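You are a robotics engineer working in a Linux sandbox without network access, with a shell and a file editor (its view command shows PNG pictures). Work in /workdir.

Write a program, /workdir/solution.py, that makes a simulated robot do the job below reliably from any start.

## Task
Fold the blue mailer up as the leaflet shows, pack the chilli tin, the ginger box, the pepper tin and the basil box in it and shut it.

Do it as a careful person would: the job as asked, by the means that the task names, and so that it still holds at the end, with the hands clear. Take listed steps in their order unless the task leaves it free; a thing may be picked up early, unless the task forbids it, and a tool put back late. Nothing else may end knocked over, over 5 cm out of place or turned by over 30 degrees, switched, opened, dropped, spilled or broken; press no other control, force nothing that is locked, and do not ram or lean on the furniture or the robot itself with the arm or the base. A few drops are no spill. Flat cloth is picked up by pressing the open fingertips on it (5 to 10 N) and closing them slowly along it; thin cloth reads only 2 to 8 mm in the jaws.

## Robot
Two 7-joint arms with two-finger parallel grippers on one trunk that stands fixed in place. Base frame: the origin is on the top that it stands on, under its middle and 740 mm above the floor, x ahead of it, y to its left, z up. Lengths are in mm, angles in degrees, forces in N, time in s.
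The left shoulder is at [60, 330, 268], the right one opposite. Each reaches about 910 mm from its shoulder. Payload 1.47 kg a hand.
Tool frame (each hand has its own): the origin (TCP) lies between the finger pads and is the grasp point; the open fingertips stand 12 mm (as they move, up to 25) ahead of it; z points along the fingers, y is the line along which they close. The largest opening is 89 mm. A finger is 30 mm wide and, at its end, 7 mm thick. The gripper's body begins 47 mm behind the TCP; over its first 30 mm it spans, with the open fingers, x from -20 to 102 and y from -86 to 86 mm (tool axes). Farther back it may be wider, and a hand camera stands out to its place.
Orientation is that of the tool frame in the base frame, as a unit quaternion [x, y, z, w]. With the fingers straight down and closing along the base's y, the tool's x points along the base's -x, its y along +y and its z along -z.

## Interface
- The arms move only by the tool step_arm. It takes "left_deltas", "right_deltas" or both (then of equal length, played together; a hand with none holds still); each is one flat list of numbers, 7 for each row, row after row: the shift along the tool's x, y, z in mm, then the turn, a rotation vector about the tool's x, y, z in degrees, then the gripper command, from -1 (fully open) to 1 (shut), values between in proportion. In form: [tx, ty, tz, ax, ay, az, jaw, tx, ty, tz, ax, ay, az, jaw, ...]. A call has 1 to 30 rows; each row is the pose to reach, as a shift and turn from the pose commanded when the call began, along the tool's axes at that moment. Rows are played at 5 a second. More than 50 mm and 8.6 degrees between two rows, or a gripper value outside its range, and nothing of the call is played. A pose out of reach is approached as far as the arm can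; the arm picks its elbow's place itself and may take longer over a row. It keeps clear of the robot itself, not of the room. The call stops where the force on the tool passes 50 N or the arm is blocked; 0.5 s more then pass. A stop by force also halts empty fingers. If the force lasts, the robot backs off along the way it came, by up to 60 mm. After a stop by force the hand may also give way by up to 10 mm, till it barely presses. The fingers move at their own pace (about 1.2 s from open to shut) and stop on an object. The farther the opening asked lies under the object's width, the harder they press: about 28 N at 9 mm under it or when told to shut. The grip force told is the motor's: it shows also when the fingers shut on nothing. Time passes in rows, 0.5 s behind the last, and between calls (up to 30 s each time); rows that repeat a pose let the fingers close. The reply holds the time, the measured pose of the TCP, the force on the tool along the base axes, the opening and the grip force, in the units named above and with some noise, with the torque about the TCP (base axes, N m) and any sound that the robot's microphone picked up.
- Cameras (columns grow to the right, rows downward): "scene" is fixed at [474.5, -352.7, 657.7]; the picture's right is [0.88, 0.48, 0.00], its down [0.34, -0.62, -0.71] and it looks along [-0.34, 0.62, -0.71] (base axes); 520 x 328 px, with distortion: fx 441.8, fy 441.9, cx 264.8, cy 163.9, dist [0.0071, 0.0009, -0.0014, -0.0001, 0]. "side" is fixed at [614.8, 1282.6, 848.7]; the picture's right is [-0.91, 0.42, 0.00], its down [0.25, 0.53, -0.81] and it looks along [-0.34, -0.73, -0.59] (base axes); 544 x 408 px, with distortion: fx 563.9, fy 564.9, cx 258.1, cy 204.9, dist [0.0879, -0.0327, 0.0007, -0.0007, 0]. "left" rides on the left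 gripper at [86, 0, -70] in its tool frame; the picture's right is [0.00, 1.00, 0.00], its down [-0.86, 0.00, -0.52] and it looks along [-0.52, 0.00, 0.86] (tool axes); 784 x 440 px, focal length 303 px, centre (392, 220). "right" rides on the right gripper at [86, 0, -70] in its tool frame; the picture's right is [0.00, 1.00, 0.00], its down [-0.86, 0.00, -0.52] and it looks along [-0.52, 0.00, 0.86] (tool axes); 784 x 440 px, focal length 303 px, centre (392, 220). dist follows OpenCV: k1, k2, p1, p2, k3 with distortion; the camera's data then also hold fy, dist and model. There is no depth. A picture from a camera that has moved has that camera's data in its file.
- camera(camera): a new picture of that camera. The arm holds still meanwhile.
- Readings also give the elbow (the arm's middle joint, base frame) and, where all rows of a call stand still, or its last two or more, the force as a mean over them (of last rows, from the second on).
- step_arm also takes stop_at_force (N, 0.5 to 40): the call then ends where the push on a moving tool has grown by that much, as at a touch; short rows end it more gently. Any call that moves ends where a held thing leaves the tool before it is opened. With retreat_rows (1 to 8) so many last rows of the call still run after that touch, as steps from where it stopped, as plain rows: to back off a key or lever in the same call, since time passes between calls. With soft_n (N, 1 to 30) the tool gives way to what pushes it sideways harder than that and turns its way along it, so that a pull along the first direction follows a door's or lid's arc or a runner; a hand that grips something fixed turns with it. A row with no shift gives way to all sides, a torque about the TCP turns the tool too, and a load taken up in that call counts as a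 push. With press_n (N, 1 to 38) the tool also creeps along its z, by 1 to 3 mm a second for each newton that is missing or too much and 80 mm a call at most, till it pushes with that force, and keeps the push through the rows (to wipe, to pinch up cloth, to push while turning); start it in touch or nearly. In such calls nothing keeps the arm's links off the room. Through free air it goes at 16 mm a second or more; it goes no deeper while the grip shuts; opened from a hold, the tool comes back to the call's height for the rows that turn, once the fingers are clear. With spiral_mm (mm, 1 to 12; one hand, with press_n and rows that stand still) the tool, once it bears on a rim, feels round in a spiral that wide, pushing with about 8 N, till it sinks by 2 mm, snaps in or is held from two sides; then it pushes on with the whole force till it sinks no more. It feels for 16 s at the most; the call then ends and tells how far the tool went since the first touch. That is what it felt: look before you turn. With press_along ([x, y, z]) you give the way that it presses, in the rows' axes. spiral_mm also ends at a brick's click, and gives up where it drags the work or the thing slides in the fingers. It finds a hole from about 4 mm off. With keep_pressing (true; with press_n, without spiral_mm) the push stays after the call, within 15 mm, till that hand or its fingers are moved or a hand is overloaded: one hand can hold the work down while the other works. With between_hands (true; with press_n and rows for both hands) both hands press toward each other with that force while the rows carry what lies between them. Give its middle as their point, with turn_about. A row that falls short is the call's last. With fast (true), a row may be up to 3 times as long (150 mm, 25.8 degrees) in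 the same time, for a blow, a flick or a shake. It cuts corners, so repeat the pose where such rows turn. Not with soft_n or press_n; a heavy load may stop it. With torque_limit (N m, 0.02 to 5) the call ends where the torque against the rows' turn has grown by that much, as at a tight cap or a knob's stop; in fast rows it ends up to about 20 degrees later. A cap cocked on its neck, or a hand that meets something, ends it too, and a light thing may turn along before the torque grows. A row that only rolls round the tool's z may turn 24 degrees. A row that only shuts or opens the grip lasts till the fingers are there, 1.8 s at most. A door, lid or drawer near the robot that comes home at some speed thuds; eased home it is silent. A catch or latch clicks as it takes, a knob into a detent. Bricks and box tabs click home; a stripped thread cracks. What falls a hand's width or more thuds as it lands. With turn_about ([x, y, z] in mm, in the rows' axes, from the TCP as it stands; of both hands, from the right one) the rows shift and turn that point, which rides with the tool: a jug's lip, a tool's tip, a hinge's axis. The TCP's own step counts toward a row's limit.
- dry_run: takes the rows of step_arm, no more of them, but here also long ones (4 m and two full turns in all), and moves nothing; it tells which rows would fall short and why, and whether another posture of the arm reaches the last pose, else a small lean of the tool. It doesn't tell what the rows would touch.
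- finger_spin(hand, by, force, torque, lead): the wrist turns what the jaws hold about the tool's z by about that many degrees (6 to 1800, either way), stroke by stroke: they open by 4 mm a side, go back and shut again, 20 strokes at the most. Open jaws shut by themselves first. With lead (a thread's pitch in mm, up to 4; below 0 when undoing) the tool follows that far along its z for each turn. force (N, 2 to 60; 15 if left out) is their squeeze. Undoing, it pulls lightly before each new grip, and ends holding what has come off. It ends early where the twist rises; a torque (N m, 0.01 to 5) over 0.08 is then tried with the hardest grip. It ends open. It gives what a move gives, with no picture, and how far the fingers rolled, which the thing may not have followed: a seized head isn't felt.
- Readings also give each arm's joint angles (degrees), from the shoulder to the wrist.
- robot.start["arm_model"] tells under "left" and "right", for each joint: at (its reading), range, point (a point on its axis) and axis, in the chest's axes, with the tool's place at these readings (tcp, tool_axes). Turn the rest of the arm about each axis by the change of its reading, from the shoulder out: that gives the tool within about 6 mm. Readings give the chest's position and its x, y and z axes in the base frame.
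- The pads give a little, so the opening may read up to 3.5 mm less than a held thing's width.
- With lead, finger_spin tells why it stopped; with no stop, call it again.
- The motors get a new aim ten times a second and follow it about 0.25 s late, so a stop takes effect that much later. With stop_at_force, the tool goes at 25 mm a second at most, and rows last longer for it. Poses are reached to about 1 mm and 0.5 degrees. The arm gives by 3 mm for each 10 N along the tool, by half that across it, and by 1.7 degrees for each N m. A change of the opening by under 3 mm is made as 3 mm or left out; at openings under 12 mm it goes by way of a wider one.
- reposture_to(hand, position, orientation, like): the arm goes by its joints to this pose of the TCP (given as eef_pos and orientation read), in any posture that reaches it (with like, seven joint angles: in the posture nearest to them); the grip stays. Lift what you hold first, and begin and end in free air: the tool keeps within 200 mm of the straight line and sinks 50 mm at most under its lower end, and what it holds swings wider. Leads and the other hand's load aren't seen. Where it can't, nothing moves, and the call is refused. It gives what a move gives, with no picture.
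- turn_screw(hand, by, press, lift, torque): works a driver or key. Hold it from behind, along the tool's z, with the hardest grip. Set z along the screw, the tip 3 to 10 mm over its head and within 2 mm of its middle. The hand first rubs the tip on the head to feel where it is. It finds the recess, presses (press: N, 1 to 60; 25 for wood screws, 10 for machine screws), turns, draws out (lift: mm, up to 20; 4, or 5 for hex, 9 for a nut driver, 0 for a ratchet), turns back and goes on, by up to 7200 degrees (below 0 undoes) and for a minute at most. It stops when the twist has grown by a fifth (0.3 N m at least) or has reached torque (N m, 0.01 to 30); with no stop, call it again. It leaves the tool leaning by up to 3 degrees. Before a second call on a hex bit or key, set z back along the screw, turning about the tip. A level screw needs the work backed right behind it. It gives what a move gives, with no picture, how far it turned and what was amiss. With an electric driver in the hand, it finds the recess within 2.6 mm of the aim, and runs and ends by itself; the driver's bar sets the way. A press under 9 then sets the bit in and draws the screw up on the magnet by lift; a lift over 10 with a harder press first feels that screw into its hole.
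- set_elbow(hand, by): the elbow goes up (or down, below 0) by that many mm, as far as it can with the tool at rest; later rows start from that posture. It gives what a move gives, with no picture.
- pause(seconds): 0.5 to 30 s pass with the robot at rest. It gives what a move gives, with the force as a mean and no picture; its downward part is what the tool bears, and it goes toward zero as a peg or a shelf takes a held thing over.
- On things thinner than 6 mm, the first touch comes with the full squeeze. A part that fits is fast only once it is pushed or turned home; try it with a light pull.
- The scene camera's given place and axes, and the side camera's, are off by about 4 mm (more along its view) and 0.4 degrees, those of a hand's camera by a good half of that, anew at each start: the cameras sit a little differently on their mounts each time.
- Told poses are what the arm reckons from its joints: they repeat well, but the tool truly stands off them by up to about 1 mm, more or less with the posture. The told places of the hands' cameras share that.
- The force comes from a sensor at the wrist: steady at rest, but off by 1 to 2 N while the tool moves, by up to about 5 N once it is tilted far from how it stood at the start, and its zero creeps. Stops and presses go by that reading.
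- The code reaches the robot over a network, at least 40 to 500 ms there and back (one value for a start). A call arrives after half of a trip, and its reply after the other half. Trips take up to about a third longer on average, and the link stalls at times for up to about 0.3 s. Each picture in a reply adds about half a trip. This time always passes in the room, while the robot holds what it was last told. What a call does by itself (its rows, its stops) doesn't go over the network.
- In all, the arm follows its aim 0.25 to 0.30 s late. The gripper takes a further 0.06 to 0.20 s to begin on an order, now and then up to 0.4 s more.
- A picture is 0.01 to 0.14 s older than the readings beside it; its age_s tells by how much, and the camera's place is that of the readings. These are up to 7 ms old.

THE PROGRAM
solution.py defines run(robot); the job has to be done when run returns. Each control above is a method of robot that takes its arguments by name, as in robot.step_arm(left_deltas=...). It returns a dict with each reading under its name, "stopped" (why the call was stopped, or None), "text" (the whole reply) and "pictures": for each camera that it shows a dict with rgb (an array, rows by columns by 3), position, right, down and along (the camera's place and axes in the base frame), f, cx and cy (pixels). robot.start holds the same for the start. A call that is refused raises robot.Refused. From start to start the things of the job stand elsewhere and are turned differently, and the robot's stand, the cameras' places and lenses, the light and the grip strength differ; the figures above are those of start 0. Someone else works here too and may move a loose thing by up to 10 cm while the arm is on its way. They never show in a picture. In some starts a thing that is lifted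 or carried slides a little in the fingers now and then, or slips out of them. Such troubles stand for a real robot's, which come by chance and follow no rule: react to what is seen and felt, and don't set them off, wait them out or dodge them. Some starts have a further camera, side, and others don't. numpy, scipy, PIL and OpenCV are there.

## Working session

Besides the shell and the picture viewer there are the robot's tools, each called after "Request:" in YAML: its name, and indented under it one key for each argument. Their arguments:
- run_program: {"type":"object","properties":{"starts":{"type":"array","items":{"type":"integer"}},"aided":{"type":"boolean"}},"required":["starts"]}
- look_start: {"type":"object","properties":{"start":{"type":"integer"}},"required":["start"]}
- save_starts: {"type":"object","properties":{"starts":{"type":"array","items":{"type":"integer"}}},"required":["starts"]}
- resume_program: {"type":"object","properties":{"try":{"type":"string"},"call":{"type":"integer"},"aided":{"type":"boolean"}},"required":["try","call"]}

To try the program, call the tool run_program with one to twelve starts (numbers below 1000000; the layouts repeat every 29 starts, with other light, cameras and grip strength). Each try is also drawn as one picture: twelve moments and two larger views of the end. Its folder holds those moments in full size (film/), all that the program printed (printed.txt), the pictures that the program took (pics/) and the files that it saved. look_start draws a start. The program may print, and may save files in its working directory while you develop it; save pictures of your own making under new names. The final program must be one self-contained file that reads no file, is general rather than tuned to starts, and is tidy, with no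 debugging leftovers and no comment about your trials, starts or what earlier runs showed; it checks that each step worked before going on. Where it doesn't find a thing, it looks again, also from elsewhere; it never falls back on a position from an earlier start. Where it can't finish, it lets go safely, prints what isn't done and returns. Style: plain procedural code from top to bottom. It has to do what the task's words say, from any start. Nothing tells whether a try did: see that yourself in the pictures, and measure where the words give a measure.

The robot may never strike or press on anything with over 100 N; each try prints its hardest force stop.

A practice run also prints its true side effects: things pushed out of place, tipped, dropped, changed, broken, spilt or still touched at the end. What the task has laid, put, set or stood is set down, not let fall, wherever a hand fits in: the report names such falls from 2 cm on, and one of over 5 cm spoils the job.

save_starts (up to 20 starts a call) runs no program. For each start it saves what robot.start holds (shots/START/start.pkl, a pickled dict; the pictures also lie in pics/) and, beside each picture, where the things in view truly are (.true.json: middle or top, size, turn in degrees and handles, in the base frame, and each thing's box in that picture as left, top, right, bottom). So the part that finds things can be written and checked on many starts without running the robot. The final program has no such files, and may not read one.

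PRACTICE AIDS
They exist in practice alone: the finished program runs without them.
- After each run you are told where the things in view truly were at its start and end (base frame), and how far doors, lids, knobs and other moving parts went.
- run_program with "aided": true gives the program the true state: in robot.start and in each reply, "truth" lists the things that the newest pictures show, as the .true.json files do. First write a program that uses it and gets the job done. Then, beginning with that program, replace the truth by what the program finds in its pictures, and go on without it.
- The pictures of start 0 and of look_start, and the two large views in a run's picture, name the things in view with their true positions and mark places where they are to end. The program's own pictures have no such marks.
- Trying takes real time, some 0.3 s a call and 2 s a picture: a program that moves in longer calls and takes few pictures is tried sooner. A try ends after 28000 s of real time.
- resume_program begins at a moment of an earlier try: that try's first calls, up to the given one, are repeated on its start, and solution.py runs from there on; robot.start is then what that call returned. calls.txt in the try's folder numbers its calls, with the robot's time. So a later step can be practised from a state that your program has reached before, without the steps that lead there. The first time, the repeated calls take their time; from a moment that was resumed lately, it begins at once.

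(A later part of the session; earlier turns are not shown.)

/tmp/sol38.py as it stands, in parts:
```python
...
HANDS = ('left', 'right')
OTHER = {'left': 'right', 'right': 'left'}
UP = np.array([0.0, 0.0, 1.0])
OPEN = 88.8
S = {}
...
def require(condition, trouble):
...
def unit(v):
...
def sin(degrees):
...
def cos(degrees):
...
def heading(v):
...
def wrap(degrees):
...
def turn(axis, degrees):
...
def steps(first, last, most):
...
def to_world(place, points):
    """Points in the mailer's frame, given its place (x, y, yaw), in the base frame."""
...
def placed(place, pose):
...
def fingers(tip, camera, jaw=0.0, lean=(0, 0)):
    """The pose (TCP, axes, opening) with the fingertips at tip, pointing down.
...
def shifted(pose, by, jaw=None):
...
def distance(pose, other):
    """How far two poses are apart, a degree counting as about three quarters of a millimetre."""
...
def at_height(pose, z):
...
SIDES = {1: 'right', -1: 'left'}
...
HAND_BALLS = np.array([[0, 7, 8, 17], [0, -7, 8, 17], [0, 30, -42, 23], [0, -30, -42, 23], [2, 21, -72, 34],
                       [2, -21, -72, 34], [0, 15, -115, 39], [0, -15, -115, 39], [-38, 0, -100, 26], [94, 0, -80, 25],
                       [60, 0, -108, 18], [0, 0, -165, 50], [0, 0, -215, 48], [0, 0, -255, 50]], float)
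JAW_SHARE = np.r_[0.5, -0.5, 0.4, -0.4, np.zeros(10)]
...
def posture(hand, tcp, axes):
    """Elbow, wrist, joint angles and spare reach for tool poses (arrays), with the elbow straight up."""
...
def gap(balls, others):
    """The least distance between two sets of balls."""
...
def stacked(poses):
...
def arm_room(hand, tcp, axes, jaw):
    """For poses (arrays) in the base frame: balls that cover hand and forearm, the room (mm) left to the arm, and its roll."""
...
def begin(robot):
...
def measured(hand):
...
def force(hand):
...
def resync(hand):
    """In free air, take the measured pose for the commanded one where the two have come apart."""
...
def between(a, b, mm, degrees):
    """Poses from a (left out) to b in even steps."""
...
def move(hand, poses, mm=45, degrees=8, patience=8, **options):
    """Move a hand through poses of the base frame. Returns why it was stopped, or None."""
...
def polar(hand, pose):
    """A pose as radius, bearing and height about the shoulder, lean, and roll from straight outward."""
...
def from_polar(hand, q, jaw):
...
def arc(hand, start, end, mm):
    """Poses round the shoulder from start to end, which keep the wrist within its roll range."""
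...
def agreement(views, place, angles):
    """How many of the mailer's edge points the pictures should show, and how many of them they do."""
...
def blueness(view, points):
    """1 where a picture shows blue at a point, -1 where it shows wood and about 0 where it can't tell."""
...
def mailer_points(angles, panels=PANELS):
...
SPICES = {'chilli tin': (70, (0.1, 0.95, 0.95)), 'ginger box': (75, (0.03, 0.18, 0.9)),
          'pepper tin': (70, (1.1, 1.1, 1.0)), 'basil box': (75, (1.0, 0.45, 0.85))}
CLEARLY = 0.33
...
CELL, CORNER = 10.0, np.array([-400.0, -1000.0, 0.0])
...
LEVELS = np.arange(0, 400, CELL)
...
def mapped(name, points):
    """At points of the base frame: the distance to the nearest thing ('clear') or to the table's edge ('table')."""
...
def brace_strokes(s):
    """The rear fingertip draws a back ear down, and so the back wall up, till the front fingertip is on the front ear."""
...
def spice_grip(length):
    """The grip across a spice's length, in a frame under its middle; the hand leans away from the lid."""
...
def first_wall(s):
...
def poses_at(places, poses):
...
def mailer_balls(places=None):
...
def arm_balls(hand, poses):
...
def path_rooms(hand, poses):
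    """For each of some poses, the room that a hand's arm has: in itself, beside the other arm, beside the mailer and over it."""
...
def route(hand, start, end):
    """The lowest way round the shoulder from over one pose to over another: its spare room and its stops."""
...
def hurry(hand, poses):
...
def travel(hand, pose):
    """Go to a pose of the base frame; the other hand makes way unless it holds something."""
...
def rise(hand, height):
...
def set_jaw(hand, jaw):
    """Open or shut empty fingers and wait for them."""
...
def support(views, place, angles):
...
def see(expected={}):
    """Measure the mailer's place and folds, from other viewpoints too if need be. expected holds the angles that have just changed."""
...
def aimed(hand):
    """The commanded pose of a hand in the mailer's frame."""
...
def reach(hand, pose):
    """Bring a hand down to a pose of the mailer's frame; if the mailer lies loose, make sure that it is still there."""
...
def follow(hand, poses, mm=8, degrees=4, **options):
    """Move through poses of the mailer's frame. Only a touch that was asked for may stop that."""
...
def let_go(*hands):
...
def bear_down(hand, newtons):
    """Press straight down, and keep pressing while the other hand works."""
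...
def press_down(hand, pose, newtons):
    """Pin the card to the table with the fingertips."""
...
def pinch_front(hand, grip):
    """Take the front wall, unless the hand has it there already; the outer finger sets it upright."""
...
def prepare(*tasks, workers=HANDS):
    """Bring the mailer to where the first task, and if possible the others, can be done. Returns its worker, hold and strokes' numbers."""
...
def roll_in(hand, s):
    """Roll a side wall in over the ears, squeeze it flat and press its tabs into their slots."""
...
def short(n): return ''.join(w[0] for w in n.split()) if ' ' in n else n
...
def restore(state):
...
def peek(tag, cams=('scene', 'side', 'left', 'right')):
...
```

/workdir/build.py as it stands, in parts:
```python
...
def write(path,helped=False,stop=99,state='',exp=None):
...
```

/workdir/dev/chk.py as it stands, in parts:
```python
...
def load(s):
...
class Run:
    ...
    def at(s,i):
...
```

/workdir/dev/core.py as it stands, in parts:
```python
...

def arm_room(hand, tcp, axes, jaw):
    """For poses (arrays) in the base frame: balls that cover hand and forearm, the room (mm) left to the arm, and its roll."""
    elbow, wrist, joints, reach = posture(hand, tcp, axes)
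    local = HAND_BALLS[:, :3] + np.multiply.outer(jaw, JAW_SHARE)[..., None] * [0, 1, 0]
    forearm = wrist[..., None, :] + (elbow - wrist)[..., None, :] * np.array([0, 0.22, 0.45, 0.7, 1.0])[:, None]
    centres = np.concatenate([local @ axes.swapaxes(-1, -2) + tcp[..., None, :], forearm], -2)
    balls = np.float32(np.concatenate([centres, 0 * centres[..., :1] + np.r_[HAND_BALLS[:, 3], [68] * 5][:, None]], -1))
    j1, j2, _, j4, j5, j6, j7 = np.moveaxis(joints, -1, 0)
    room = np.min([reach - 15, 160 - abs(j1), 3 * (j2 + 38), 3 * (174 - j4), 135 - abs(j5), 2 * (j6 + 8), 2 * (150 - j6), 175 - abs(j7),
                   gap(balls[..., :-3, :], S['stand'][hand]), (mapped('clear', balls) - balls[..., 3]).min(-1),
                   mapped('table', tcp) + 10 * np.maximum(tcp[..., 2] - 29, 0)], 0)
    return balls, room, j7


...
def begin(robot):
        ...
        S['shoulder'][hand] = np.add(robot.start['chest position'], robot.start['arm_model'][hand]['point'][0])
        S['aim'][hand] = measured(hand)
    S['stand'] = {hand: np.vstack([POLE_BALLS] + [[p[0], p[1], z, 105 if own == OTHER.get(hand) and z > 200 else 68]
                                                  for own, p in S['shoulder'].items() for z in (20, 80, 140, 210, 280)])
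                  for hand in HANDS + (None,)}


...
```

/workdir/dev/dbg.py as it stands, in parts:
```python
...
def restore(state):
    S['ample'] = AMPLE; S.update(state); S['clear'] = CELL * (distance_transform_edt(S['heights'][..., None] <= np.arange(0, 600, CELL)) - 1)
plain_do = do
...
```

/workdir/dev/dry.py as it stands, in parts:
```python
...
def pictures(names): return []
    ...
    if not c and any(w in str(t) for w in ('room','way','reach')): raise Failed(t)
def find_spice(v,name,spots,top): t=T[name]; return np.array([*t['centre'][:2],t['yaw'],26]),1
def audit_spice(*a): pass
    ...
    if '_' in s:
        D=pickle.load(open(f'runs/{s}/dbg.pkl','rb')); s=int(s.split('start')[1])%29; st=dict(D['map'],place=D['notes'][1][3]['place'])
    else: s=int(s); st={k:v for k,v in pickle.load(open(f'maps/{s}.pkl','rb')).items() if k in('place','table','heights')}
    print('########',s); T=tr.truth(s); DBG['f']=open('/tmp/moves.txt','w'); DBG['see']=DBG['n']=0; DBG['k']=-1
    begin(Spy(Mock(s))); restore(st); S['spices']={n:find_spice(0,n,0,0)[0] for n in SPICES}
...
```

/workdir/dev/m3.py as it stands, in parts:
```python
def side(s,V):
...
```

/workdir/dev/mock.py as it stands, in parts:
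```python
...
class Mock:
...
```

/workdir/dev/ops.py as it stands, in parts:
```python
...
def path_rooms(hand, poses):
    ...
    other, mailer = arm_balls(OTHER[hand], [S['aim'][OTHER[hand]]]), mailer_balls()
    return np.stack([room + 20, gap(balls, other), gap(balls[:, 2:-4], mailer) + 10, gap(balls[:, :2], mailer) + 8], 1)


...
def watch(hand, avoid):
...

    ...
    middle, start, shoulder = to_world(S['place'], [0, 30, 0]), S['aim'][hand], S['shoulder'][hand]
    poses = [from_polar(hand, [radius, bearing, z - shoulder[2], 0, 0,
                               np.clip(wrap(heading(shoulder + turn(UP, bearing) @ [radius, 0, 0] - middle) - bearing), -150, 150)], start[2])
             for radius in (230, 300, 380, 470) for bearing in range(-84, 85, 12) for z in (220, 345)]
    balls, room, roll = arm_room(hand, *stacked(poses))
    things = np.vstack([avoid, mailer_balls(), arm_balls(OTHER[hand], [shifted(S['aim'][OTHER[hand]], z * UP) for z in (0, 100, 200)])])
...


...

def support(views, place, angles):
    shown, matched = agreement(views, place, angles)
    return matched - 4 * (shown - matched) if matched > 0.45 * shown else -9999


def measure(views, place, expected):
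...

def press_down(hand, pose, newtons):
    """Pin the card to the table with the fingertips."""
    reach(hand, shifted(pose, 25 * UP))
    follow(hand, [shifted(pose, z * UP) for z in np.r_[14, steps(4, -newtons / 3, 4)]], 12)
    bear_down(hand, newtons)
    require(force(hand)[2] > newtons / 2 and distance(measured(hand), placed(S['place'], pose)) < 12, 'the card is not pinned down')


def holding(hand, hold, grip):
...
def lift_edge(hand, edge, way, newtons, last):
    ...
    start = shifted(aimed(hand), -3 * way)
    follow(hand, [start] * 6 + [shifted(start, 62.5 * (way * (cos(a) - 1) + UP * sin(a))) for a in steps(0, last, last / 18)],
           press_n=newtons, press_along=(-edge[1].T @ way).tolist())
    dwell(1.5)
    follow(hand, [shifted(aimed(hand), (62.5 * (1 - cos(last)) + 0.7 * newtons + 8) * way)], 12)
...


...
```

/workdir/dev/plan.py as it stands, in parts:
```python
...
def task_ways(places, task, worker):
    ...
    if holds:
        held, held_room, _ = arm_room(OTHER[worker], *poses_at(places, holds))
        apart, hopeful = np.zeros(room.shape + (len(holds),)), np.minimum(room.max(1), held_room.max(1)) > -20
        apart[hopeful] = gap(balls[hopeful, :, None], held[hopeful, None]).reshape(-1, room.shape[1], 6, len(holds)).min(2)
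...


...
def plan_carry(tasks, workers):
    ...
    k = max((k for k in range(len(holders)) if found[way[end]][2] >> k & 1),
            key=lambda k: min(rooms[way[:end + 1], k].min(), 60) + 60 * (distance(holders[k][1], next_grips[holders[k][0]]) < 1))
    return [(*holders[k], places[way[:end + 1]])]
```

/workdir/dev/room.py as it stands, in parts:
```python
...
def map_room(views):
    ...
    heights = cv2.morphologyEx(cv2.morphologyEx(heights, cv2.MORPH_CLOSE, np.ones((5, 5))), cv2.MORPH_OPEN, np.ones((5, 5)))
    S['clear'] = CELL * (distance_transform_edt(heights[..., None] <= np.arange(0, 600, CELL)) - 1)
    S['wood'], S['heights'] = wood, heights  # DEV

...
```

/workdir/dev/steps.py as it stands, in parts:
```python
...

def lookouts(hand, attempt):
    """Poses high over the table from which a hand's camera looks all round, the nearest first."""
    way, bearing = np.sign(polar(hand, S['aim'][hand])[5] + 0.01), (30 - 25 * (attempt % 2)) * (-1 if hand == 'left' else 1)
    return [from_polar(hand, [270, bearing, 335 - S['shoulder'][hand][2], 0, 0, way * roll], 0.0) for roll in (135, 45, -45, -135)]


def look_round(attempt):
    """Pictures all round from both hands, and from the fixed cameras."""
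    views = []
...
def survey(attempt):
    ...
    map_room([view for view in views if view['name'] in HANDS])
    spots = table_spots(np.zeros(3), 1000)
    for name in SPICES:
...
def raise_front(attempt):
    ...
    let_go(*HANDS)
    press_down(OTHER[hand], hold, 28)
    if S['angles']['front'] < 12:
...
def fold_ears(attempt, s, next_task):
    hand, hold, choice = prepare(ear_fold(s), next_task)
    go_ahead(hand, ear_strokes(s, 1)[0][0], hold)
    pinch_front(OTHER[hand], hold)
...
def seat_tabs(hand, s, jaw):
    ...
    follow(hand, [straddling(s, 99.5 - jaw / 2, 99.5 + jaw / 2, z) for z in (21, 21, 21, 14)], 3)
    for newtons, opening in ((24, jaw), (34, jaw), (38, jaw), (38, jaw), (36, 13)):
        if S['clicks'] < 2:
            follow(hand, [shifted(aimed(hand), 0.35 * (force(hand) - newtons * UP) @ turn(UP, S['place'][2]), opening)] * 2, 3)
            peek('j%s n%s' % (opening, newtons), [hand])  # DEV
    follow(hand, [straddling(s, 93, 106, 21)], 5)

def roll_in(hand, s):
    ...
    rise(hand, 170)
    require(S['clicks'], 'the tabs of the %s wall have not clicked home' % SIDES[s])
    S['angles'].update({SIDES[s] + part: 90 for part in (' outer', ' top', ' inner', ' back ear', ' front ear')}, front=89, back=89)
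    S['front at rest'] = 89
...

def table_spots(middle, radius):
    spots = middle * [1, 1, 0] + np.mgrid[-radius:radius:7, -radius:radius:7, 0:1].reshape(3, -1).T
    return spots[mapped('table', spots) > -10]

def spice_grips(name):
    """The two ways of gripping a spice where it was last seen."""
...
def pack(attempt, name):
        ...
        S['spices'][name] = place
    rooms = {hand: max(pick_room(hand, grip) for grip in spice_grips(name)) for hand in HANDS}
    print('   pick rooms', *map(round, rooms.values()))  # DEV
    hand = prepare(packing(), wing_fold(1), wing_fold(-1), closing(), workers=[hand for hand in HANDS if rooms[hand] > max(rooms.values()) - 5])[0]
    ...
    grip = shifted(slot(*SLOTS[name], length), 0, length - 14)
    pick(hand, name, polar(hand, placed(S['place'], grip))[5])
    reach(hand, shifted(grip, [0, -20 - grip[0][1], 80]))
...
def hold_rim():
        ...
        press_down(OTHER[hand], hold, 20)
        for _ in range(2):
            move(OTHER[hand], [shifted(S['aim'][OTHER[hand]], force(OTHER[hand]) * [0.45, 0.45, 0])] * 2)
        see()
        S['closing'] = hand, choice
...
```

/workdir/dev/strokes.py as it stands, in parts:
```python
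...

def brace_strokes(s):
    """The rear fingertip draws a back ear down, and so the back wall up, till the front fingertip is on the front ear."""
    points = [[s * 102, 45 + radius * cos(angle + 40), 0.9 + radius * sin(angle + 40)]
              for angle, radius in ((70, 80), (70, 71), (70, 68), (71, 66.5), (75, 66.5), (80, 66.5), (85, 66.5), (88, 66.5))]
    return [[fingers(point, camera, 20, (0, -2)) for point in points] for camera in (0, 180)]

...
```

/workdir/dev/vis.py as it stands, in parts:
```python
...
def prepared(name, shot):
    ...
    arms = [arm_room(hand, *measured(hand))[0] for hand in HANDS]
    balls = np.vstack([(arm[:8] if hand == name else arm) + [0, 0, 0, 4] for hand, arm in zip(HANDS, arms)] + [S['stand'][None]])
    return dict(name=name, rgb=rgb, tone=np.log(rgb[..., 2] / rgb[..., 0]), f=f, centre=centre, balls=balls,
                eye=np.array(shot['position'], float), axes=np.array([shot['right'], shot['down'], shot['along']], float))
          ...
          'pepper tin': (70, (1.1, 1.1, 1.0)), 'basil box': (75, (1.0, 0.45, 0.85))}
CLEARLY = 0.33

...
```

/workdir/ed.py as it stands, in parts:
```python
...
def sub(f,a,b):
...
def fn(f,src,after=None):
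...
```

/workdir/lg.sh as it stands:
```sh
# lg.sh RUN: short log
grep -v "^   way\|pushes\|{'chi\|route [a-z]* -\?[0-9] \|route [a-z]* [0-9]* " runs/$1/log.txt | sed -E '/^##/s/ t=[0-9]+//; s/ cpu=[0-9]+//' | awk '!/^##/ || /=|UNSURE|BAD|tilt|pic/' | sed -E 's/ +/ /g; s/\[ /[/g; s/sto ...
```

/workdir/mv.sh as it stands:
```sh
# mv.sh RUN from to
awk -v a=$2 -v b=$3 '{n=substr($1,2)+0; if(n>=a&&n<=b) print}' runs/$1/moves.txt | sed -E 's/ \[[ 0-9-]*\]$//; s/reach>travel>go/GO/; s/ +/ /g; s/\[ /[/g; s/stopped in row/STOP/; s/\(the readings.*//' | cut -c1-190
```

View /tmp/m.png

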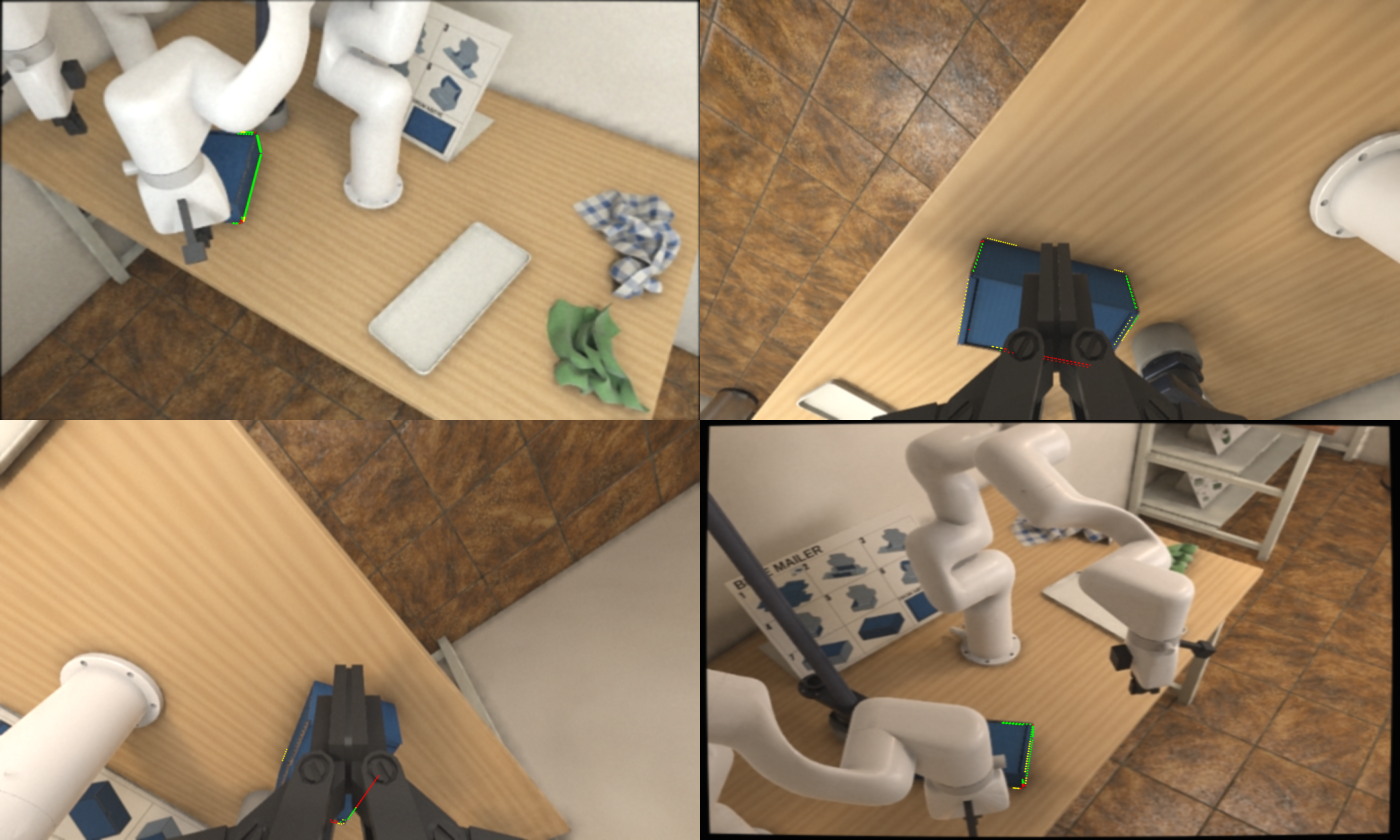

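```bash
cd /workdir && export OMP_NUM_THREADS=1 OPENBLAS_NUM_THREADS=1; python - <<'E'
from ed import *
# walls and elbow
sub('room',"""    S['clear'] = CELL * (distance_transform_edt(heights[..., None] <= np.arange(0, 600, CELL)) - 1)
""","""    heights[(heights > LEVELS[-2]) & (S['table'][..., 0] < 0)] = 999  # What is tall beyond the table is taken for a wall.
    S['clear'] = CELL * (distance_transform_edt(heights[..., None] <= np.arange(0, 600, CELL)) - 1)
""")
sub('dbg',"S.update(state); S['clear']","S.update(state); S['heights'] = np.where((S['heights'] > 380) & (S['table'][..., 0] < 0), 999, S['heights']); S['clear']")
sub('core',"""    j1, j2, _, j4, j5, j6, j7 = np.moveaxis(joints, -1, 0)
""","""    j1, j2, _, j4, j5, j6, j7 = np.moveaxis(joints, -1, 0)
    bulge = 50 * unit(np.cross(UP, wrist - elbow))
""")
sub('core',"""                   mapped('table', tcp) + 10""","""                   mapped('clear', elbow + bulge) - 72, mapped('clear', elbow - bulge) - 72,
                   mapped('table', tcp) + 10""")
# occlusion by the finger links, support
sub('vis',"""    balls = np.vstack([(arm[:8] if hand == name else arm) + [0, 0, 0, 4] for hand, arm in zip(HANDS, arms)] + [S['stand'][None]])
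""","""    parts = [arm[:8] if hand == name else arm for hand, arm in zip(HANDS, arms)] + [(arm[:2] + arm[2:4]) / 2 for arm in arms]
    balls = np.vstack([np.vstack(parts) + [0, 0, 0, 4], S['stand'][None]])
""")
fn('ops','''def support(views, place, angles):
    """How well some pictures bear out a state of the mailer: edges found count for it, edges missing and wood in place of card against it."""
    shown, matched = agreement(views, place, angles)
    wood = sum(np.sum(blueness(view, to_world(place, mailer_points(angles))[None]) < -0.5) for view in views)
    return matched - 3 * (shown - matched + wood) if matched > 0.45 * shown else -9999''')
sub('ops',"""    poses = [from_polar(hand, [radius, bearing, z - shoulder[2], 0, 0,
                               np.clip(wrap(heading(shoulder + turn(UP, bearing) @ [radius, 0, 0] - middle) - bearing), -150, 150)], start[2])
             for radius in (230, 300, 380, 470) for bearing in range(-84, 85, 12) for z in (220, 345)]
""","""    poses = []
    for radius in (230, 300, 380, 470):
        for bearing in range(-84, 85, 12):
            facing = wrap(heading(shoulder + turn(UP, bearing) @ [radius, 0, 0] - middle) - bearing)
            past_fingers = np.clip(wrap(facing + np.array([-50, 50])), -150, 150)
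            roll = past_fingers[abs(past_fingers - polar(hand, start)[5]).argmin()]
            poses += [from_polar(hand, [radius, bearing, z - shoulder[2], 0, 0, roll], start[2]) for z in (220, 345)]
""")
# pressing
fn('ops','''def lean_on(hand, newtons, jaw=None):
    """Shift a hand's aim so that it presses straight down with about a given force."""
    follow(hand, [shifted(aimed(hand), 0.38 * (force(hand) - newtons * UP) @ turn(UP, S['place'][2]), jaw)] * 2, 3)''','go_ahead')
fn('ops','''def press_down(hand, pose, newtons):
    """Pin the card to the table with the fingertips."""
    reach(hand, shifted(pose, 25 * UP))
    follow(hand, [shifted(pose, z * UP) for z in np.r_[14, steps(4, -newtons / 3, 3)]], 12)
    for _ in range(2):
        lean_on(hand, newtons)
    bear_down(hand, newtons)
    require(force(hand)[2] > newtons / 2 and distance(measured(hand), placed(S['place'], pose)) < 12, 'the card is not pinned down')''')
sub('ops',"""    follow(hand, [start] * 6 + [shifted(start, 62.5 * (way * (cos(a) - 1) + UP * sin(a))) for a in steps(0, last, last / 18)],
           press_n=newtons, press_along=(-edge[1].T @ way).tolist())
""","""    inward = (-edge[1].T @ way).tolist()
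    follow(hand, [start] * 6, press_n=newtons / 2, press_along=inward, keep_pressing=True)
    follow(hand, [start] * 4 + [shifted(start, 62.5 * (way * (cos(a) - 1) + UP * sin(a))) for a in steps(0, last, last / 18)],
           press_n=newtons, press_along=inward)
""")
sub('steps',"press_down(OTHER[hand], hold, 28)","press_down(OTHER[hand], hold, 23)")
sub('steps',"""        for _ in range(2):
            move(OTHER[hand], [shifted(S['aim'][OTHER[hand]], force(OTHER[hand]) * [0.45, 0.45, 0])] * 2)
""","")
sub('steps',"            follow(hand, [shifted(aimed(hand), 0.35 * (force(hand) - newtons * UP) @ turn(UP, S['place'][2]), opening)] * 2, 3)\n","            lean_on(hand, newtons, opening)\n")
sub('steps',"            peek('j%s n%s' % (opening, newtons), [hand])  # DEV\n","")
sub('steps',"((24, jaw), (34, jaw), (38, jaw), (38, jaw), (36, 13))","((24, jaw), (33, jaw), (37, jaw), (37, jaw), (35, 13))")
# walls: visual check, brace from the present angle
sub('steps',"""    require(S['clicks'], 'the tabs of the %s wall have not clicked home' % SIDES[s])
""","""    if not S['clicks']:
        see({outer: 90, top: 80, inner: 100})
        require(S['angles'][outer] > 82 and S['angles'][top] + S['angles'][inner] > 160, 'the %s wall has sprung back' % SIDES[s])
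""")
sub('strokes','def brace_strokes(s):','def brace_strokes(s, back=76):')
sub('strokes',"""    points = [[s * 102, 45 + radius * cos(angle + 40), 0.9 + radius * sin(angle + 40)]
              for angle, radius in ((70, 80), (70, 71), (70, 68), (71, 66.5), (75, 66.5), (80, 66.5), (85, 66.5), (88, 66.5))]
""","""    angles = np.maximum((70, 70, 70, 71, 75, 80, 85, 88), back - 7)
    points = [[s * 102, 45 + radius * cos(angle + 40), 0.9 + radius * sin(angle + 40)] for angle, radius in zip(angles, [80, 71, 68] + [66.5] * 5)]
""")
fn('steps','''def brace(hand, s, grip, hold):
    """Set the front and back walls upright, for the other hand to keep them so by their ears on the far side."""
    pinch_front(hand, grip)
    stroke = min(brace_strokes(-s, S['angles']['back']), key=lambda stroke: distance(stroke[-1], hold))
    reach(OTHER[hand], stroke[0])
    see()
    follow(OTHER[hand], stroke, 3, 3)
    for newtons in (10, 16):
        bear_down(OTHER[hand], newtons)
    see({'back': 90})
    require(S['angles']['back'] > 84, 'the back wall has not come upright')
    let_go(hand)
    see({'front': 88})
    require(S['angles']['front'] > 80, 'the front wall has not stayed upright')


def roll_first_wall(attempt, s):
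    task = first_wall(s)
    hand, hold, (k, _) = prepare(task)
    if S['angles'][SIDES[s] + ' outer'] < 80:
        brace(hand, s, task[0][0][k][0], hold)
    roll_in(hand, s)
    let_go(*HANDS)
    see({'front': 89, 'back': 89})
    require(min(S['angles']['front'], S['angles']['back']) > 81, 'the %s wall does not hold' % SIDES[s])''','roll_in')
E
cat ev.py; sh mv.sh 066_start6 77 88 | cut -c1-110; sh lg.sh 066_start6 | awk '/^== 77/,/^== 88/' | cut -c1-140;  sh lg.sh 066_start3 | awk '/^== 63/,/^== 122/' | cut -c1-140; sh mv.sh 066_start3 100 116 | grep -v GO | cut -c1-120
```

```text
"""ev.py RUNGLOB...: measure() on recorded sees; prints the wrong or unsure ones"""
exec(open('dev/chk.py').read())
from multiprocessing import Pool
def one(d):
    R=Run(os.path.basename(d)); out=[]; E=[]
    for i in range(len(R.D['sees'])):
        if R.D['sees'][i]['step']=='survey': continue
        e,V,P,A=R.at(i)
        if e['expected']=={'lid':84}: e['expected']['flap']=95; S['angles']['flap']=67
        p,a,sure=measure(V,S['place'],e['expected']); err=to_mailer((0,0,p[2]),p-P) if P is not None else np.zeros(3)
        w={short(n):(round(a[n]),round(A[n])) for n in A if abs(a[n]-A[n])>(16 if 'top' in n or 'inner' in n else 6)}
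        if sure: E.append(err)
        if w or not sure or abs(err).max()>3.5: out.append(f"{d[5:]} {i} {e['step']} {err} {'' if sure else 'UNSURE'} {DBG['q']} {w} n={len(e['expected'])}")
    return out,E
with Pool(2) as P: res=P.map(one,sorted(sum([glob.glob('runs/'+g) for g in sys.argv[1:]],[])),1)
for o,_ in res: print(*o,sep='\n')
E=np.vstack([e for _,e in res if e]); print(len(E),E.mean(0),E.std(0))
 #78 t=159 l prepare>carry>make_way>watch>go tip [203.3 -196.2 196. ] F [0.2 0. -0.2] oF [-0. 0.4 -0.4] op 0.0
 #79 t=160 l prepare>carry>pinch_front>reach>travel>make_way>watch>go tip [341.2 -119. 195.3] F [0.1 0. -0.2] 
 #80 t=162 r prepare>carry>pinch_front>GO tip [-46.4 37.2 270.2] F [-0. 0.4 0. ] oF [0. -0.1 -0.2] op 0.0 g20 
 #82 t=164 r prepare>carry>pinch_front>GO tip [-4.8 6.6 270.8] F [0. 0. 0.1] oF [0.2 -0.1 -0.2] op 46.1 
 #83 t=165 r set_jaw tip [-4.3 6.1 273.2] F [0. 0.1 -0.2] oF [0.1 -0.3 -0.1] op 60.1 
 #85 t=168 l watch>go tip [560.2 160.4 195.1] F [0.3 -0.1 -0.2] oF [-0.1 0.2 -0.1] op 0.0 g23 
 #86 t=169 l watch>go tip [560.6 160.1 195.7] F [0.1 -0. 0.1] oF [-0.1 0.3 -0.1] op 0.0 g23 
 #87 t=172 r watch>go>swing tip [-139.9 -315.4 197.6] F [-0.1 -0. -0.2] oF [0.2 -0.1 0. ] op 60.1 
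 #88 t=173 r watch>go tip [-140.3 -315. 197.6] F [-0.1 -0.2 -0.3] oF [0.1 -0. -0.1] op 60.1 
== 77 t=135 crease_back 
 refused right it found no way there; nothing moved [562.4 68.9 27.1 0. -0. 171.9] [78.6, -0.2, 6.0, 106.1, 0.0, 73.9, 25.2]
crease back: the right arm fell short
 refused left it found no way there; nothing moved [470. 60. -47.9 0. -0. 13.8] [8.9, -17.8, -19.4, 135.3, -6.6, 61.8, 30.6]
crease back: the left arm fell short
== 88 t=173 crease_back 2
== 63 t=123 crease_back 
 plan 13 left (([71.8, 105.8, 31. ]), 15) [0]
## 116 see9 [0.1 -0.8 0.5]
crease back: the back wall has stayed flat
== 122 t=234 crease_back 1
 #105 t=206 r press_down tip [65.3 104.8 6. ] F [-0. -4.4 10.1] oF [-0.1 0. 6.8] op 0.0 g22 
 #106 t=208 r press_down>bear_down tip [65.3 105. 5.6] F [1. -8.6 20.3] oF [-0.6 0.1 5.4] op 0.0 g23 
 #107 t=211 l tip [-72.7 18.1 145.8] F [-3.1 -10.2 6.4] oF [2.2 10.9 17.1] op 7.6 g28 
 #109 t=216 l tip [-68.2 -27.3 110.6] F [8.8 8.4 -5.9] oF [-0.1 6.4 21.3] op 4.3 g26 
 #110 t=217 r let_go tip [65.6 103.7 14.3] F [-0.9 -0.5 -0.1] oF [0.1 0.2 -0.3] op 0.0 g22 
 #111 t=220 r watch>go tip [221.3 119.7 195.5] F [-0.5 -0.4 0.2] oF [-0. 0.2 -0.4] op 0.0 g23 
 #112 t=222 l tip [-70.2 -61.7 30.4] F [-0.2 0.8 5.1] oF [-0.6 -0.4 0.6] op 3.3 g25 
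```

```bash
cd /workdir && export OMP_NUM_THREADS=1 OPENBLAS_NUM_THREADS=1; grep "^  #\(7[6-9]\|8[0-8]\) " runs/066_start6/moves.txt | sed -E 's/F \[.*op//; s/prepare>carry>//' | cut -c1-150; grep -E "^ *(8[1-6])\b" runs/066_start6/calls.txt | cut -c1-200; python - <<'E'
exec(open('dev/chk.py').read())
R=Run('066_start3'); e,V,P,A=R.at(9); print(P,{short(k):v for k,v in A.items() if abs(v)>2}); restore(R.D['map'])
print(mapped('table',to_world(P,[[u,v,0] for v in (61,105,124,244) for u in (-100,0,100)])).reshape(4,3))
R=Run('066_start6'); print([ (n[0],n[3].get('place')) for n in R.D['notes'][2:4]])
E
```

```text
  #78 t=159 l make_way>watch>go tip [ 203.3 -196.2  196. ]  0.0 g23   [ 19 -16  -6 135  -2  61  26]
  #79 t=160 l pinch_front>reach>travel>make_way>watch>go tip [ 341.2 -119.   195.3]  0.0 g23   [  8 -17 -19 135  -6  61  30]
  #80 t=162 r pinch_front>reach>travel>go tip [-46.4  37.2 270.2]  0.0 g20   [ 78   0   6 106   0  73  25]
  #82 t=164 r pinch_front>reach>travel>go tip [ -4.8   6.6 270.8]  46.1    [ 73   5   6  99   0  75 -39]
  #83 t=165 r set_jaw tip [ -4.3   6.1 273.2]  60.1    [ 73   5   6  99   0  75 -39]
  #85 t=168 l watch>go tip [560.2 160.4 195.1]  0.0 g23   [ 34  -7 -91 117  -8  62  20]
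  #86 t=169 l watch>go tip [560.6 160.1 195.7]  0.0 g23   [ 34  -7 -91 117  -8  62  20]
  #87 t=172 r watch>go>swing tip [-139.9 -315.4  197.6]  60.1    [ 37 -16  -1 135   0  61  87]
  #88 t=173 r watch>go tip [-140.3 -315.   197.6]  60.1    [ 37 -16   0 135   0  61  87]
81 163.7 s step_arm
82 165.0 s step_arm
83 167.7 s step_arm
84 168.7 s step_arm
85 172.1 s reposture_to
86 173.2 s step_arm
[298.  24. 291.] {'front': 89.7}
[[  92   64   25]
 [  52   14  -14]
 [  32    3  -34]
 [ -78 -116 -145]]
[(77, array([160.6, 169.2,  60.8])), (88, array([160.6, 169.2,  60.8]))]
```

```bash
cd /workdir && export OMP_NUM_THREADS=1 OPENBLAS_NUM_THREADS=1; python - <<'E'
from ed import *
fn('core','''def arm_room(hand, tcp, axes, jaw):
    """For poses (arrays) in the base frame: balls that cover hand and arm, the room (mm) left to the arm, and its roll."""
    elbow, wrist, joints, reach = posture(hand, tcp, axes)
    local = HAND_BALLS[:, :3] + np.multiply.outer(jaw, JAW_SHARE)[..., None] * [0, 1, 0]
    bulge = 50 * unit(np.cross(UP, wrist - elbow))
    links = [wrist + (elbow - wrist) * part for part in (0, 0.22, 0.45, 0.7)] + [elbow + bulge, elbow - bulge, (elbow + S['shoulder'][hand]) / 2]
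    centres = np.concatenate([local @ axes.swapaxes(-1, -2) + tcp[..., None, :], np.stack(links, -2)], -2)
    balls = np.float32(np.concatenate([centres, 0 * centres[..., :1] + np.r_[HAND_BALLS[:, 3], [68] * 4, [72] * 3][:, None]], -1))
    j1, j2, _, j4, j5, j6, j7 = np.moveaxis(joints, -1, 0)
    room = np.min([reach - 15, 160 - abs(j1), 3 * (j2 + 38), 3 * (174 - j4), 135 - abs(j5), 2 * (j6 + 8), 2 * (150 - j6), 175 - abs(j7),
                   gap(balls[..., :-5, :], S['stand'][hand]), (mapped('clear', balls) - balls[..., 3])[..., :-1].min(-1),
                   over_table(tcp)], 0)
    return balls, room, j7''')
fn('room','''def over_table(tcp):
    """How far from the table's edge fingertips stand, if they are low enough to need the table under them."""
    return mapped('table', tcp) + 30 * np.maximum(tcp[..., 2] - 33, 0)''','mapped')
sub('ops',"balls[:, 2:-4]","balls[:, 2:-6]")
sub('plan',"""        held, held_room, _ = arm_room(OTHER[worker], *poses_at(places, holds))
""","""        poses = poses_at(places, holds)
        held, held_room, _ = arm_room(OTHER[worker], *poses)
        held_room = np.minimum(held_room, over_table(poses[0]) - 20)
""")
sub('plan',"""            key=lambda k: min(rooms[way[:end + 1], k].min(), 60) + 60 * (distance(holders[k][1], next_grips[holders[k][0]]) < 1))""",
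"""            key=lambda k: min(rooms[way[:end + 1], k].min(), 50) * (1 + 5 * (distance(holders[k][1], next_grips[holders[k][0]]) < 1)))""")
sub('core',"""        S['aim'][hand] = measured(hand)
    S['stand']""","""        S['aim'][hand] = measured(hand)
    S['first radius'] = {hand: polar(hand, S['aim'][hand])[0] for hand in HANDS}
    S['stand']""")
fn('steps','''def lookouts(hand, attempt):
    """Poses high over the table from which a hand's camera looks all round, the nearest first.

    The hand draws back only a little from where it first stood, since the room behind its elbow is not known yet.
    """
    way, bearing = np.sign(polar(hand, S['aim'][hand])[5] + 0.01), (28 - 20 * (attempt % 2)) * (-1 if hand == 'left' else 1)
    radius = np.clip(S['first radius'][hand] - 120, 270, 400)
    return [from_polar(hand, [radius, bearing, 335 - S['shoulder'][hand][2], 0, 0, way * roll], 0.0) for roll in (135, 45, -45, -135)]''')
fn('strokes','''def side_grips():
    """Grips across a spice's width, which leave the hand free to lean along it."""
    return [fingers([-lean / 5, 0, 7 + 15 * sin(lean)], camera, SPICE_WIDTH, (lean, 0)) for lean in (0, 12, 24) for camera in (0, 180)]''','spice_grip')
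sub('vis',"CLEARLY = 0.33","SPICE_WIDTH, CLEARLY = 48, 0.33")
fn('steps','''def spice_grips(name, grips):
    """Some grips, as they lie on a spice where it was last seen, either way round."""
    place = S['spices'][name]
    bottom = 4 * (mapped('clear', place[:3] * [1, 1, 0]) < 0)
    return [shifted(placed(place[:3] + half * UP, grip), bottom * UP) for half in (0, 180) for grip in grips]


def opened(grip, lift=0):
    return shifted(grip, lift * UP, min(grip[2] + 20, OPEN))


def pick_room(hand, grip):
    balls, room, _ = arm_room(hand, *stacked([opened(grip, 60), opened(grip)]))
    return min(room[0], gap(balls[1, :-5], S['stand'][hand]), gap(balls.reshape(-1, 4), mailer_balls()) + 20, 20)


def pick_rooms(name, grips):
    return {hand: max(pick_room(hand, grip) for grip in spice_grips(name, grips)) for hand in HANDS}


def pick(hand, name, grips, roll):
    """Take a spice by one of some grips, with the wrist near a given roll if it can. Returns that grip."""
    for _ in range(3):
        k = np.argmax([pick_room(hand, grip) - abs(polar(hand, grip)[5] - roll) / 20 - distance(S['aim'][hand], grip) / 100
                       for grip in spice_grips(name, grips)])
        grip = spice_grips(name, grips)[k]
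        if distance(S['aim'][hand], opened(grip, 45)) < 15:
            break
        require(pick_room(hand, grip) > -20, 'the %s is out of reach' % name)
        travel(hand, opened(grip, 45))
        set_jaw(hand, OPEN)
        place, clarity = find_spice(pictures([hand]), name, table_spots(grip[0], 130)[:, :2], S['spices'].pop(name)[3])
        audit_spice(name, place, clarity)  # DEV
        require(clarity > CLEARLY, 'the %s is not where it was' % name)
        S['spices'][name] = place
    resync(hand)
    move(hand, [opened(grip, 25)] * 3)
    require(not move(hand, [opened(grip)], 6, stop_at_force=6), 'the fingers met the ' + name)
    move(hand, [shifted(grip, 0, grip[2] - 14)] * 3)
    S['hold'][hand], S['rest'] = 'spice', grip
    del S['spices'][name]
    hurry(hand, between(S['aim'][hand], shifted(S['aim'][hand], 30 * UP), 10, 8))
    require(abs(measured(hand)[2] - grip[2]) < 5, 'the %s is not in the fingers' % name)
    return grips[k % len(grips)]


def set_down(hand):
    """Put a held spice down at its resting place or, failing that, on what lies below."""
    if measured(hand)[2] > S['aim'][hand][2] + 6:
        try:
            travel(hand, shifted(S['rest'], 35 * UP, S['aim'][hand][2]))
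        except (Failed, S['robot'].Refused) as trouble:
            print('set down: %s' % trouble)
        move(hand, [at_height(S['aim'][hand], S['rest'][0][2] - 4)], 5, stop_at_force=5)
        S['hold'][hand] = None
        set_jaw(hand, opened(measured(hand))[2])
    S['hold'][hand] = None


def bring_out(name):
    """Move a spice that cannot be taken by its ends where it lies to a free spot where it can."""
    rooms, start = pick_rooms(name, side_grips()), S['spices'][name]
    hand = max(HANDS, key=rooms.get)
    grip = pick(hand, name, side_grips(), 0)
    spots = table_spots(start[:3], 360, 20)
    free = np.min([mapped('clear', spots) - 50, mapped('table', spots) - 40, gap(np.c_[spots, 0 * spots[:, 0]][:, None], mailer_balls()) - 90], 0)
    ks = np.repeat(np.argsort(-free)[:200], 18)
    places = spots[ks] + np.outer(np.arange(len(ks)) * 20, UP)
    ends = [opened(placed(half * UP, spice_grip(SPICES[name][0])), 30) for half in (0, 180)]
    _, room, roll = arm_room(hand, *poses_at(places, [opened(grip, 30)] + ends))
    room = np.min([free[ks], room[:, 0], room[:, 1:].max(1)], 0).clip(None, 20)
    way = np.linalg.norm(places[:, :2] - start[:2], axis=1) + abs(roll[:, 0] - S['reply'][hand + '_joint angles'][6])
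    place = places[np.argmax(room - way / 30)]
    print('   bring out', *map(round, rooms.values()), start, place, room.max())  # DEV
    S['rest'] = placed(place, grip)
    set_down(hand)
    S['spices'][name] = np.r_[place, 22]
    rise(hand, 90)''','table_spots')
sub('steps','''def table_spots(middle, radius):
    spots = middle * [1, 1, 0] + np.mgrid[-radius:radius:7, -radius:radius:7, 0:1].reshape(3, -1).T''','''def table_spots(middle, radius, apart=7):
    spots = middle * [1, 1, 0] + np.mgrid[-radius:radius:apart, -radius:radius:apart, 0:1].reshape(3, -1).T''')
sub('steps',"""    rooms = {hand: max(pick_room(hand, grip) for grip in spice_grips(name)) for hand in HANDS}
""","""    if max(pick_rooms(name, [spice_grip(length)]).values()) < -6:
        let_go(*HANDS)
        bring_out(name)
    rooms = pick_rooms(name, [spice_grip(length)])
""")
sub('steps',"    pick(hand, name, polar(","    pick(hand, name, [spice_grip(length)], polar(")
s=open('dev/dry.py').read().replace("t=T[name]; return np.array([*t['centre'][:2],t['yaw'],26]),1","t=T[name]; return LAST.get(name,np.array([*t['centre'][:2],t['yaw'],26])),1\nLAST={}\nplain_out=bring_out\ndef bring_out(n): plain_out(n); LAST[n]=S['spices'][n]").replace("print('########',s);","print('########',s); LAST.clear();")
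open('dev/dry.py','w').write(s)
E
grep -n "^def set_down" dev/steps.py; (timeout 570 python dev/dry.py 066_start1 066_start7 066_start3 11 > /tmp/d1.txt 2>&1 &  timeout 570 python dev/dry.py 066_start6 21 27 28 20 > /tmp/d2.txt 2>&1; wait); grep -h "####\|FAILED\|^end\|BADROUTE\|Error\|: the\|bring\|line" /tmp/d1.txt /tmp/d2.txt; grep -h "^   plan" /tmp/d1.txt /tmp/d2.txt | awk '$2<9{printf $2" "}'
```

```text
392:def set_down(hand):
######## 1
   bring out 13 -114 [ 88. 496. 109.  26.] [   28.   656. 63440.] 20.0
   bring out 14 -125 [ 12. 471. 109.  26.] [ -168.   531. 59540.] 20.0
end 353 57 685
  File "/workdir/dev/dry.py", line 25, in <module>
KeyError: 'place'
######## 6
   bring out 20 -139 [ 53. 531. -97.  26.] [  -67.   591. 71360.] 20.0
   bring out 18 -110 [133. 521. -97.  26.] [  293.   661. 60180.] 20.0
end 379 64 741
######## 21
   bring out 20 -130 [  40.  517. -100.   26.] [ -100.   537. 60620.] 20.0
   bring out 20 -112 [ 119.  503. -100.   26.] [  239.   643. 69540.] 20.0
end 371 62 725
######## 27
end 317 61 635
######## 28
   BADROUTE /tmp/bad_28_14 -25
   BADROUTE /tmp/bad_28_28 -29
   BADROUTE /tmp/bad_28_41 -38
   BADROUTE /tmp/bad_28_51 -22
   BADROUTE /tmp/bad_28_107 -33
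   BADROUTE /tmp/bad_28_174 -35
   BADROUTE /tmp/bad_28_245 -13
   BADROUTE /tmp/bad_28_414 -13
   BADROUTE /tmp/bad_28_442 -28
   BADROUTE /tmp/bad_28_453 -23
   BADROUTE /tmp/bad_28_464 -16
end 495 81 957
######## 20
   bring out -17 -17 [444. 158.  28.  26.] [  584.   218. 70960.] 20.0
end 392 71 759
5 
```

```bash
cd /workdir && export OMP_NUM_THREADS=1 OPENBLAS_NUM_THREADS=1; sed -i "s/D\['notes'\]\[1\]\[3\]\['place'\]/[n for n in D['notes'] if n[1]!='survey'][0][3]['place']/" dev/dry.py; awk '/#### 20/,0' /tmp/d2.txt | grep -A12 "roll_second" | cut -c1-120; cat > bad.py <<'E'
exec(open('dev/chk.py').read())
from mock import Mock
for f in sys.argv[1:]:
    st,hand,pose=pickle.load(open(f'/tmp/bad_{f}.pkl','rb')); begin(Mock(int(f.split('_')[0]))); restore(st); start=S['aim'][hand]
    r,stops=route(hand,start,pose); poses=[p for a,b in zip(stops,stops[1:]) for p in arc(hand,a,b,30)]; R=path_rooms(hand,poses)
    k=R[:,0].argmin(); b=arm_room(hand,*poses[k])[0]; c=mapped('clear',b)-b[:,3]; o=arm_balls(OTHER[hand],[S['aim'][OTHER[hand]]]); bb=arm_room(hand,*poses[R[:,1].argmin()])[0]
    d=np.linalg.norm(bb[:,None,:3]-o[:,:3],axis=-1)-bb[:,None,3]-o[:,3]
    print(f,hand,round(r),[np.int32(polar(hand,p))[[0,1,2,5]].tolist() for p in (start,stops[1],pose)],R.min(0).round(),'clear',c.argmin(),round(c.min()),'pair',np.unravel_index(d.argmin(),d.shape),np.int32(polar(OTHER[hand],S['aim'][OTHER[hand]]))[:3])
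E
python bad.py 28_14 28_28 28_41 28_51 28_107 28_174 28_442 28_453
```

```text
== 234 t=471 cpu=341 roll_second_wall  1
   plan 19 left (array([-72. , -61.5,  55. ]), 180) [0]
== 240 t=485 cpu=341 pack  chilli tin
   pick rooms 9 9
   plan 23 left None [0]
   in fingers [ 156.7 -210.3  -80. ] 1
== 260 t=518 cpu=341 pack  ginger box
   bring out -17 -17 [444. 158.  28.  26.] [  584.   218. 70960.] 20.0
   pick rooms 20 -48
   plan 23 left None [0]
   route left -2 [578.3 224.7 125. ] [494.1 395.  125. ] [350.5  42.3 125. ] [ 273.  -121.1  125. ]
   in fingers [ 350.7 -307.2  -87.2] 1
== 283 t=555 cpu=342 pack  pepper tin
28_14 left -25 [[400, -28, 67, 135], [639, -75, 27, -151], [639, -75, -221, -151]] [ -5.  30. 315. 269.] clear 9 -25 pair (12, 16) [300 -48 -47]
28_28 right -29 [[300, -48, -47, 21], [234, -48, 77, 21], [609, 76, -221, -87]] [ -9.  13. 365. 319.] clear 19 -22 pair (11, 17) [380  24 -47]
28_41 left -38 [[380, 24, -47, -5], [664, -69, 77, 72], [664, -69, -221, 72]] [-18.  14. 365. 319.] clear 20 131 pair (13, 15) [380 -24  77]
28_51 right -22 [[380, 12, -47, -100], [290, 32, -47, -100], [548, 70, -221, -54]] [ -2.   3. 100.  54.] clear 18 -22 pair (13, 8) [470 -48  77]
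28_107 left -33 [[470, -36, 77, 36], [380, -56, 77, 36], [460, -68, -211, -100]] [-13.  16.  95.  54.] clear 19 3 pair (9, 15) [ 389   29 -214]
28_174 left -35 [[380, -12, -47, 118], [602, -66, 27, -151], [602, -66, -214, -151]] [-15.  62. 260. 219.] clear 9 -35 pair (13, 18) [470 -24 -47]
28_442 left -28 [[470, -12, -47, 31], [470, 7, 77, 31], [440, -49, -111, -139]] [-13. 135. 154. 120.] clear 3 -33 pair (5, 14) [380  17 -49]
28_453 left -23 [[440, -49, -111, -139], [532, -70, -37, 11], [532, -70, -162, 11]] [19.  6. 22. -3.] clear 19 -1 pair (13, 15) [380  24  77]
```

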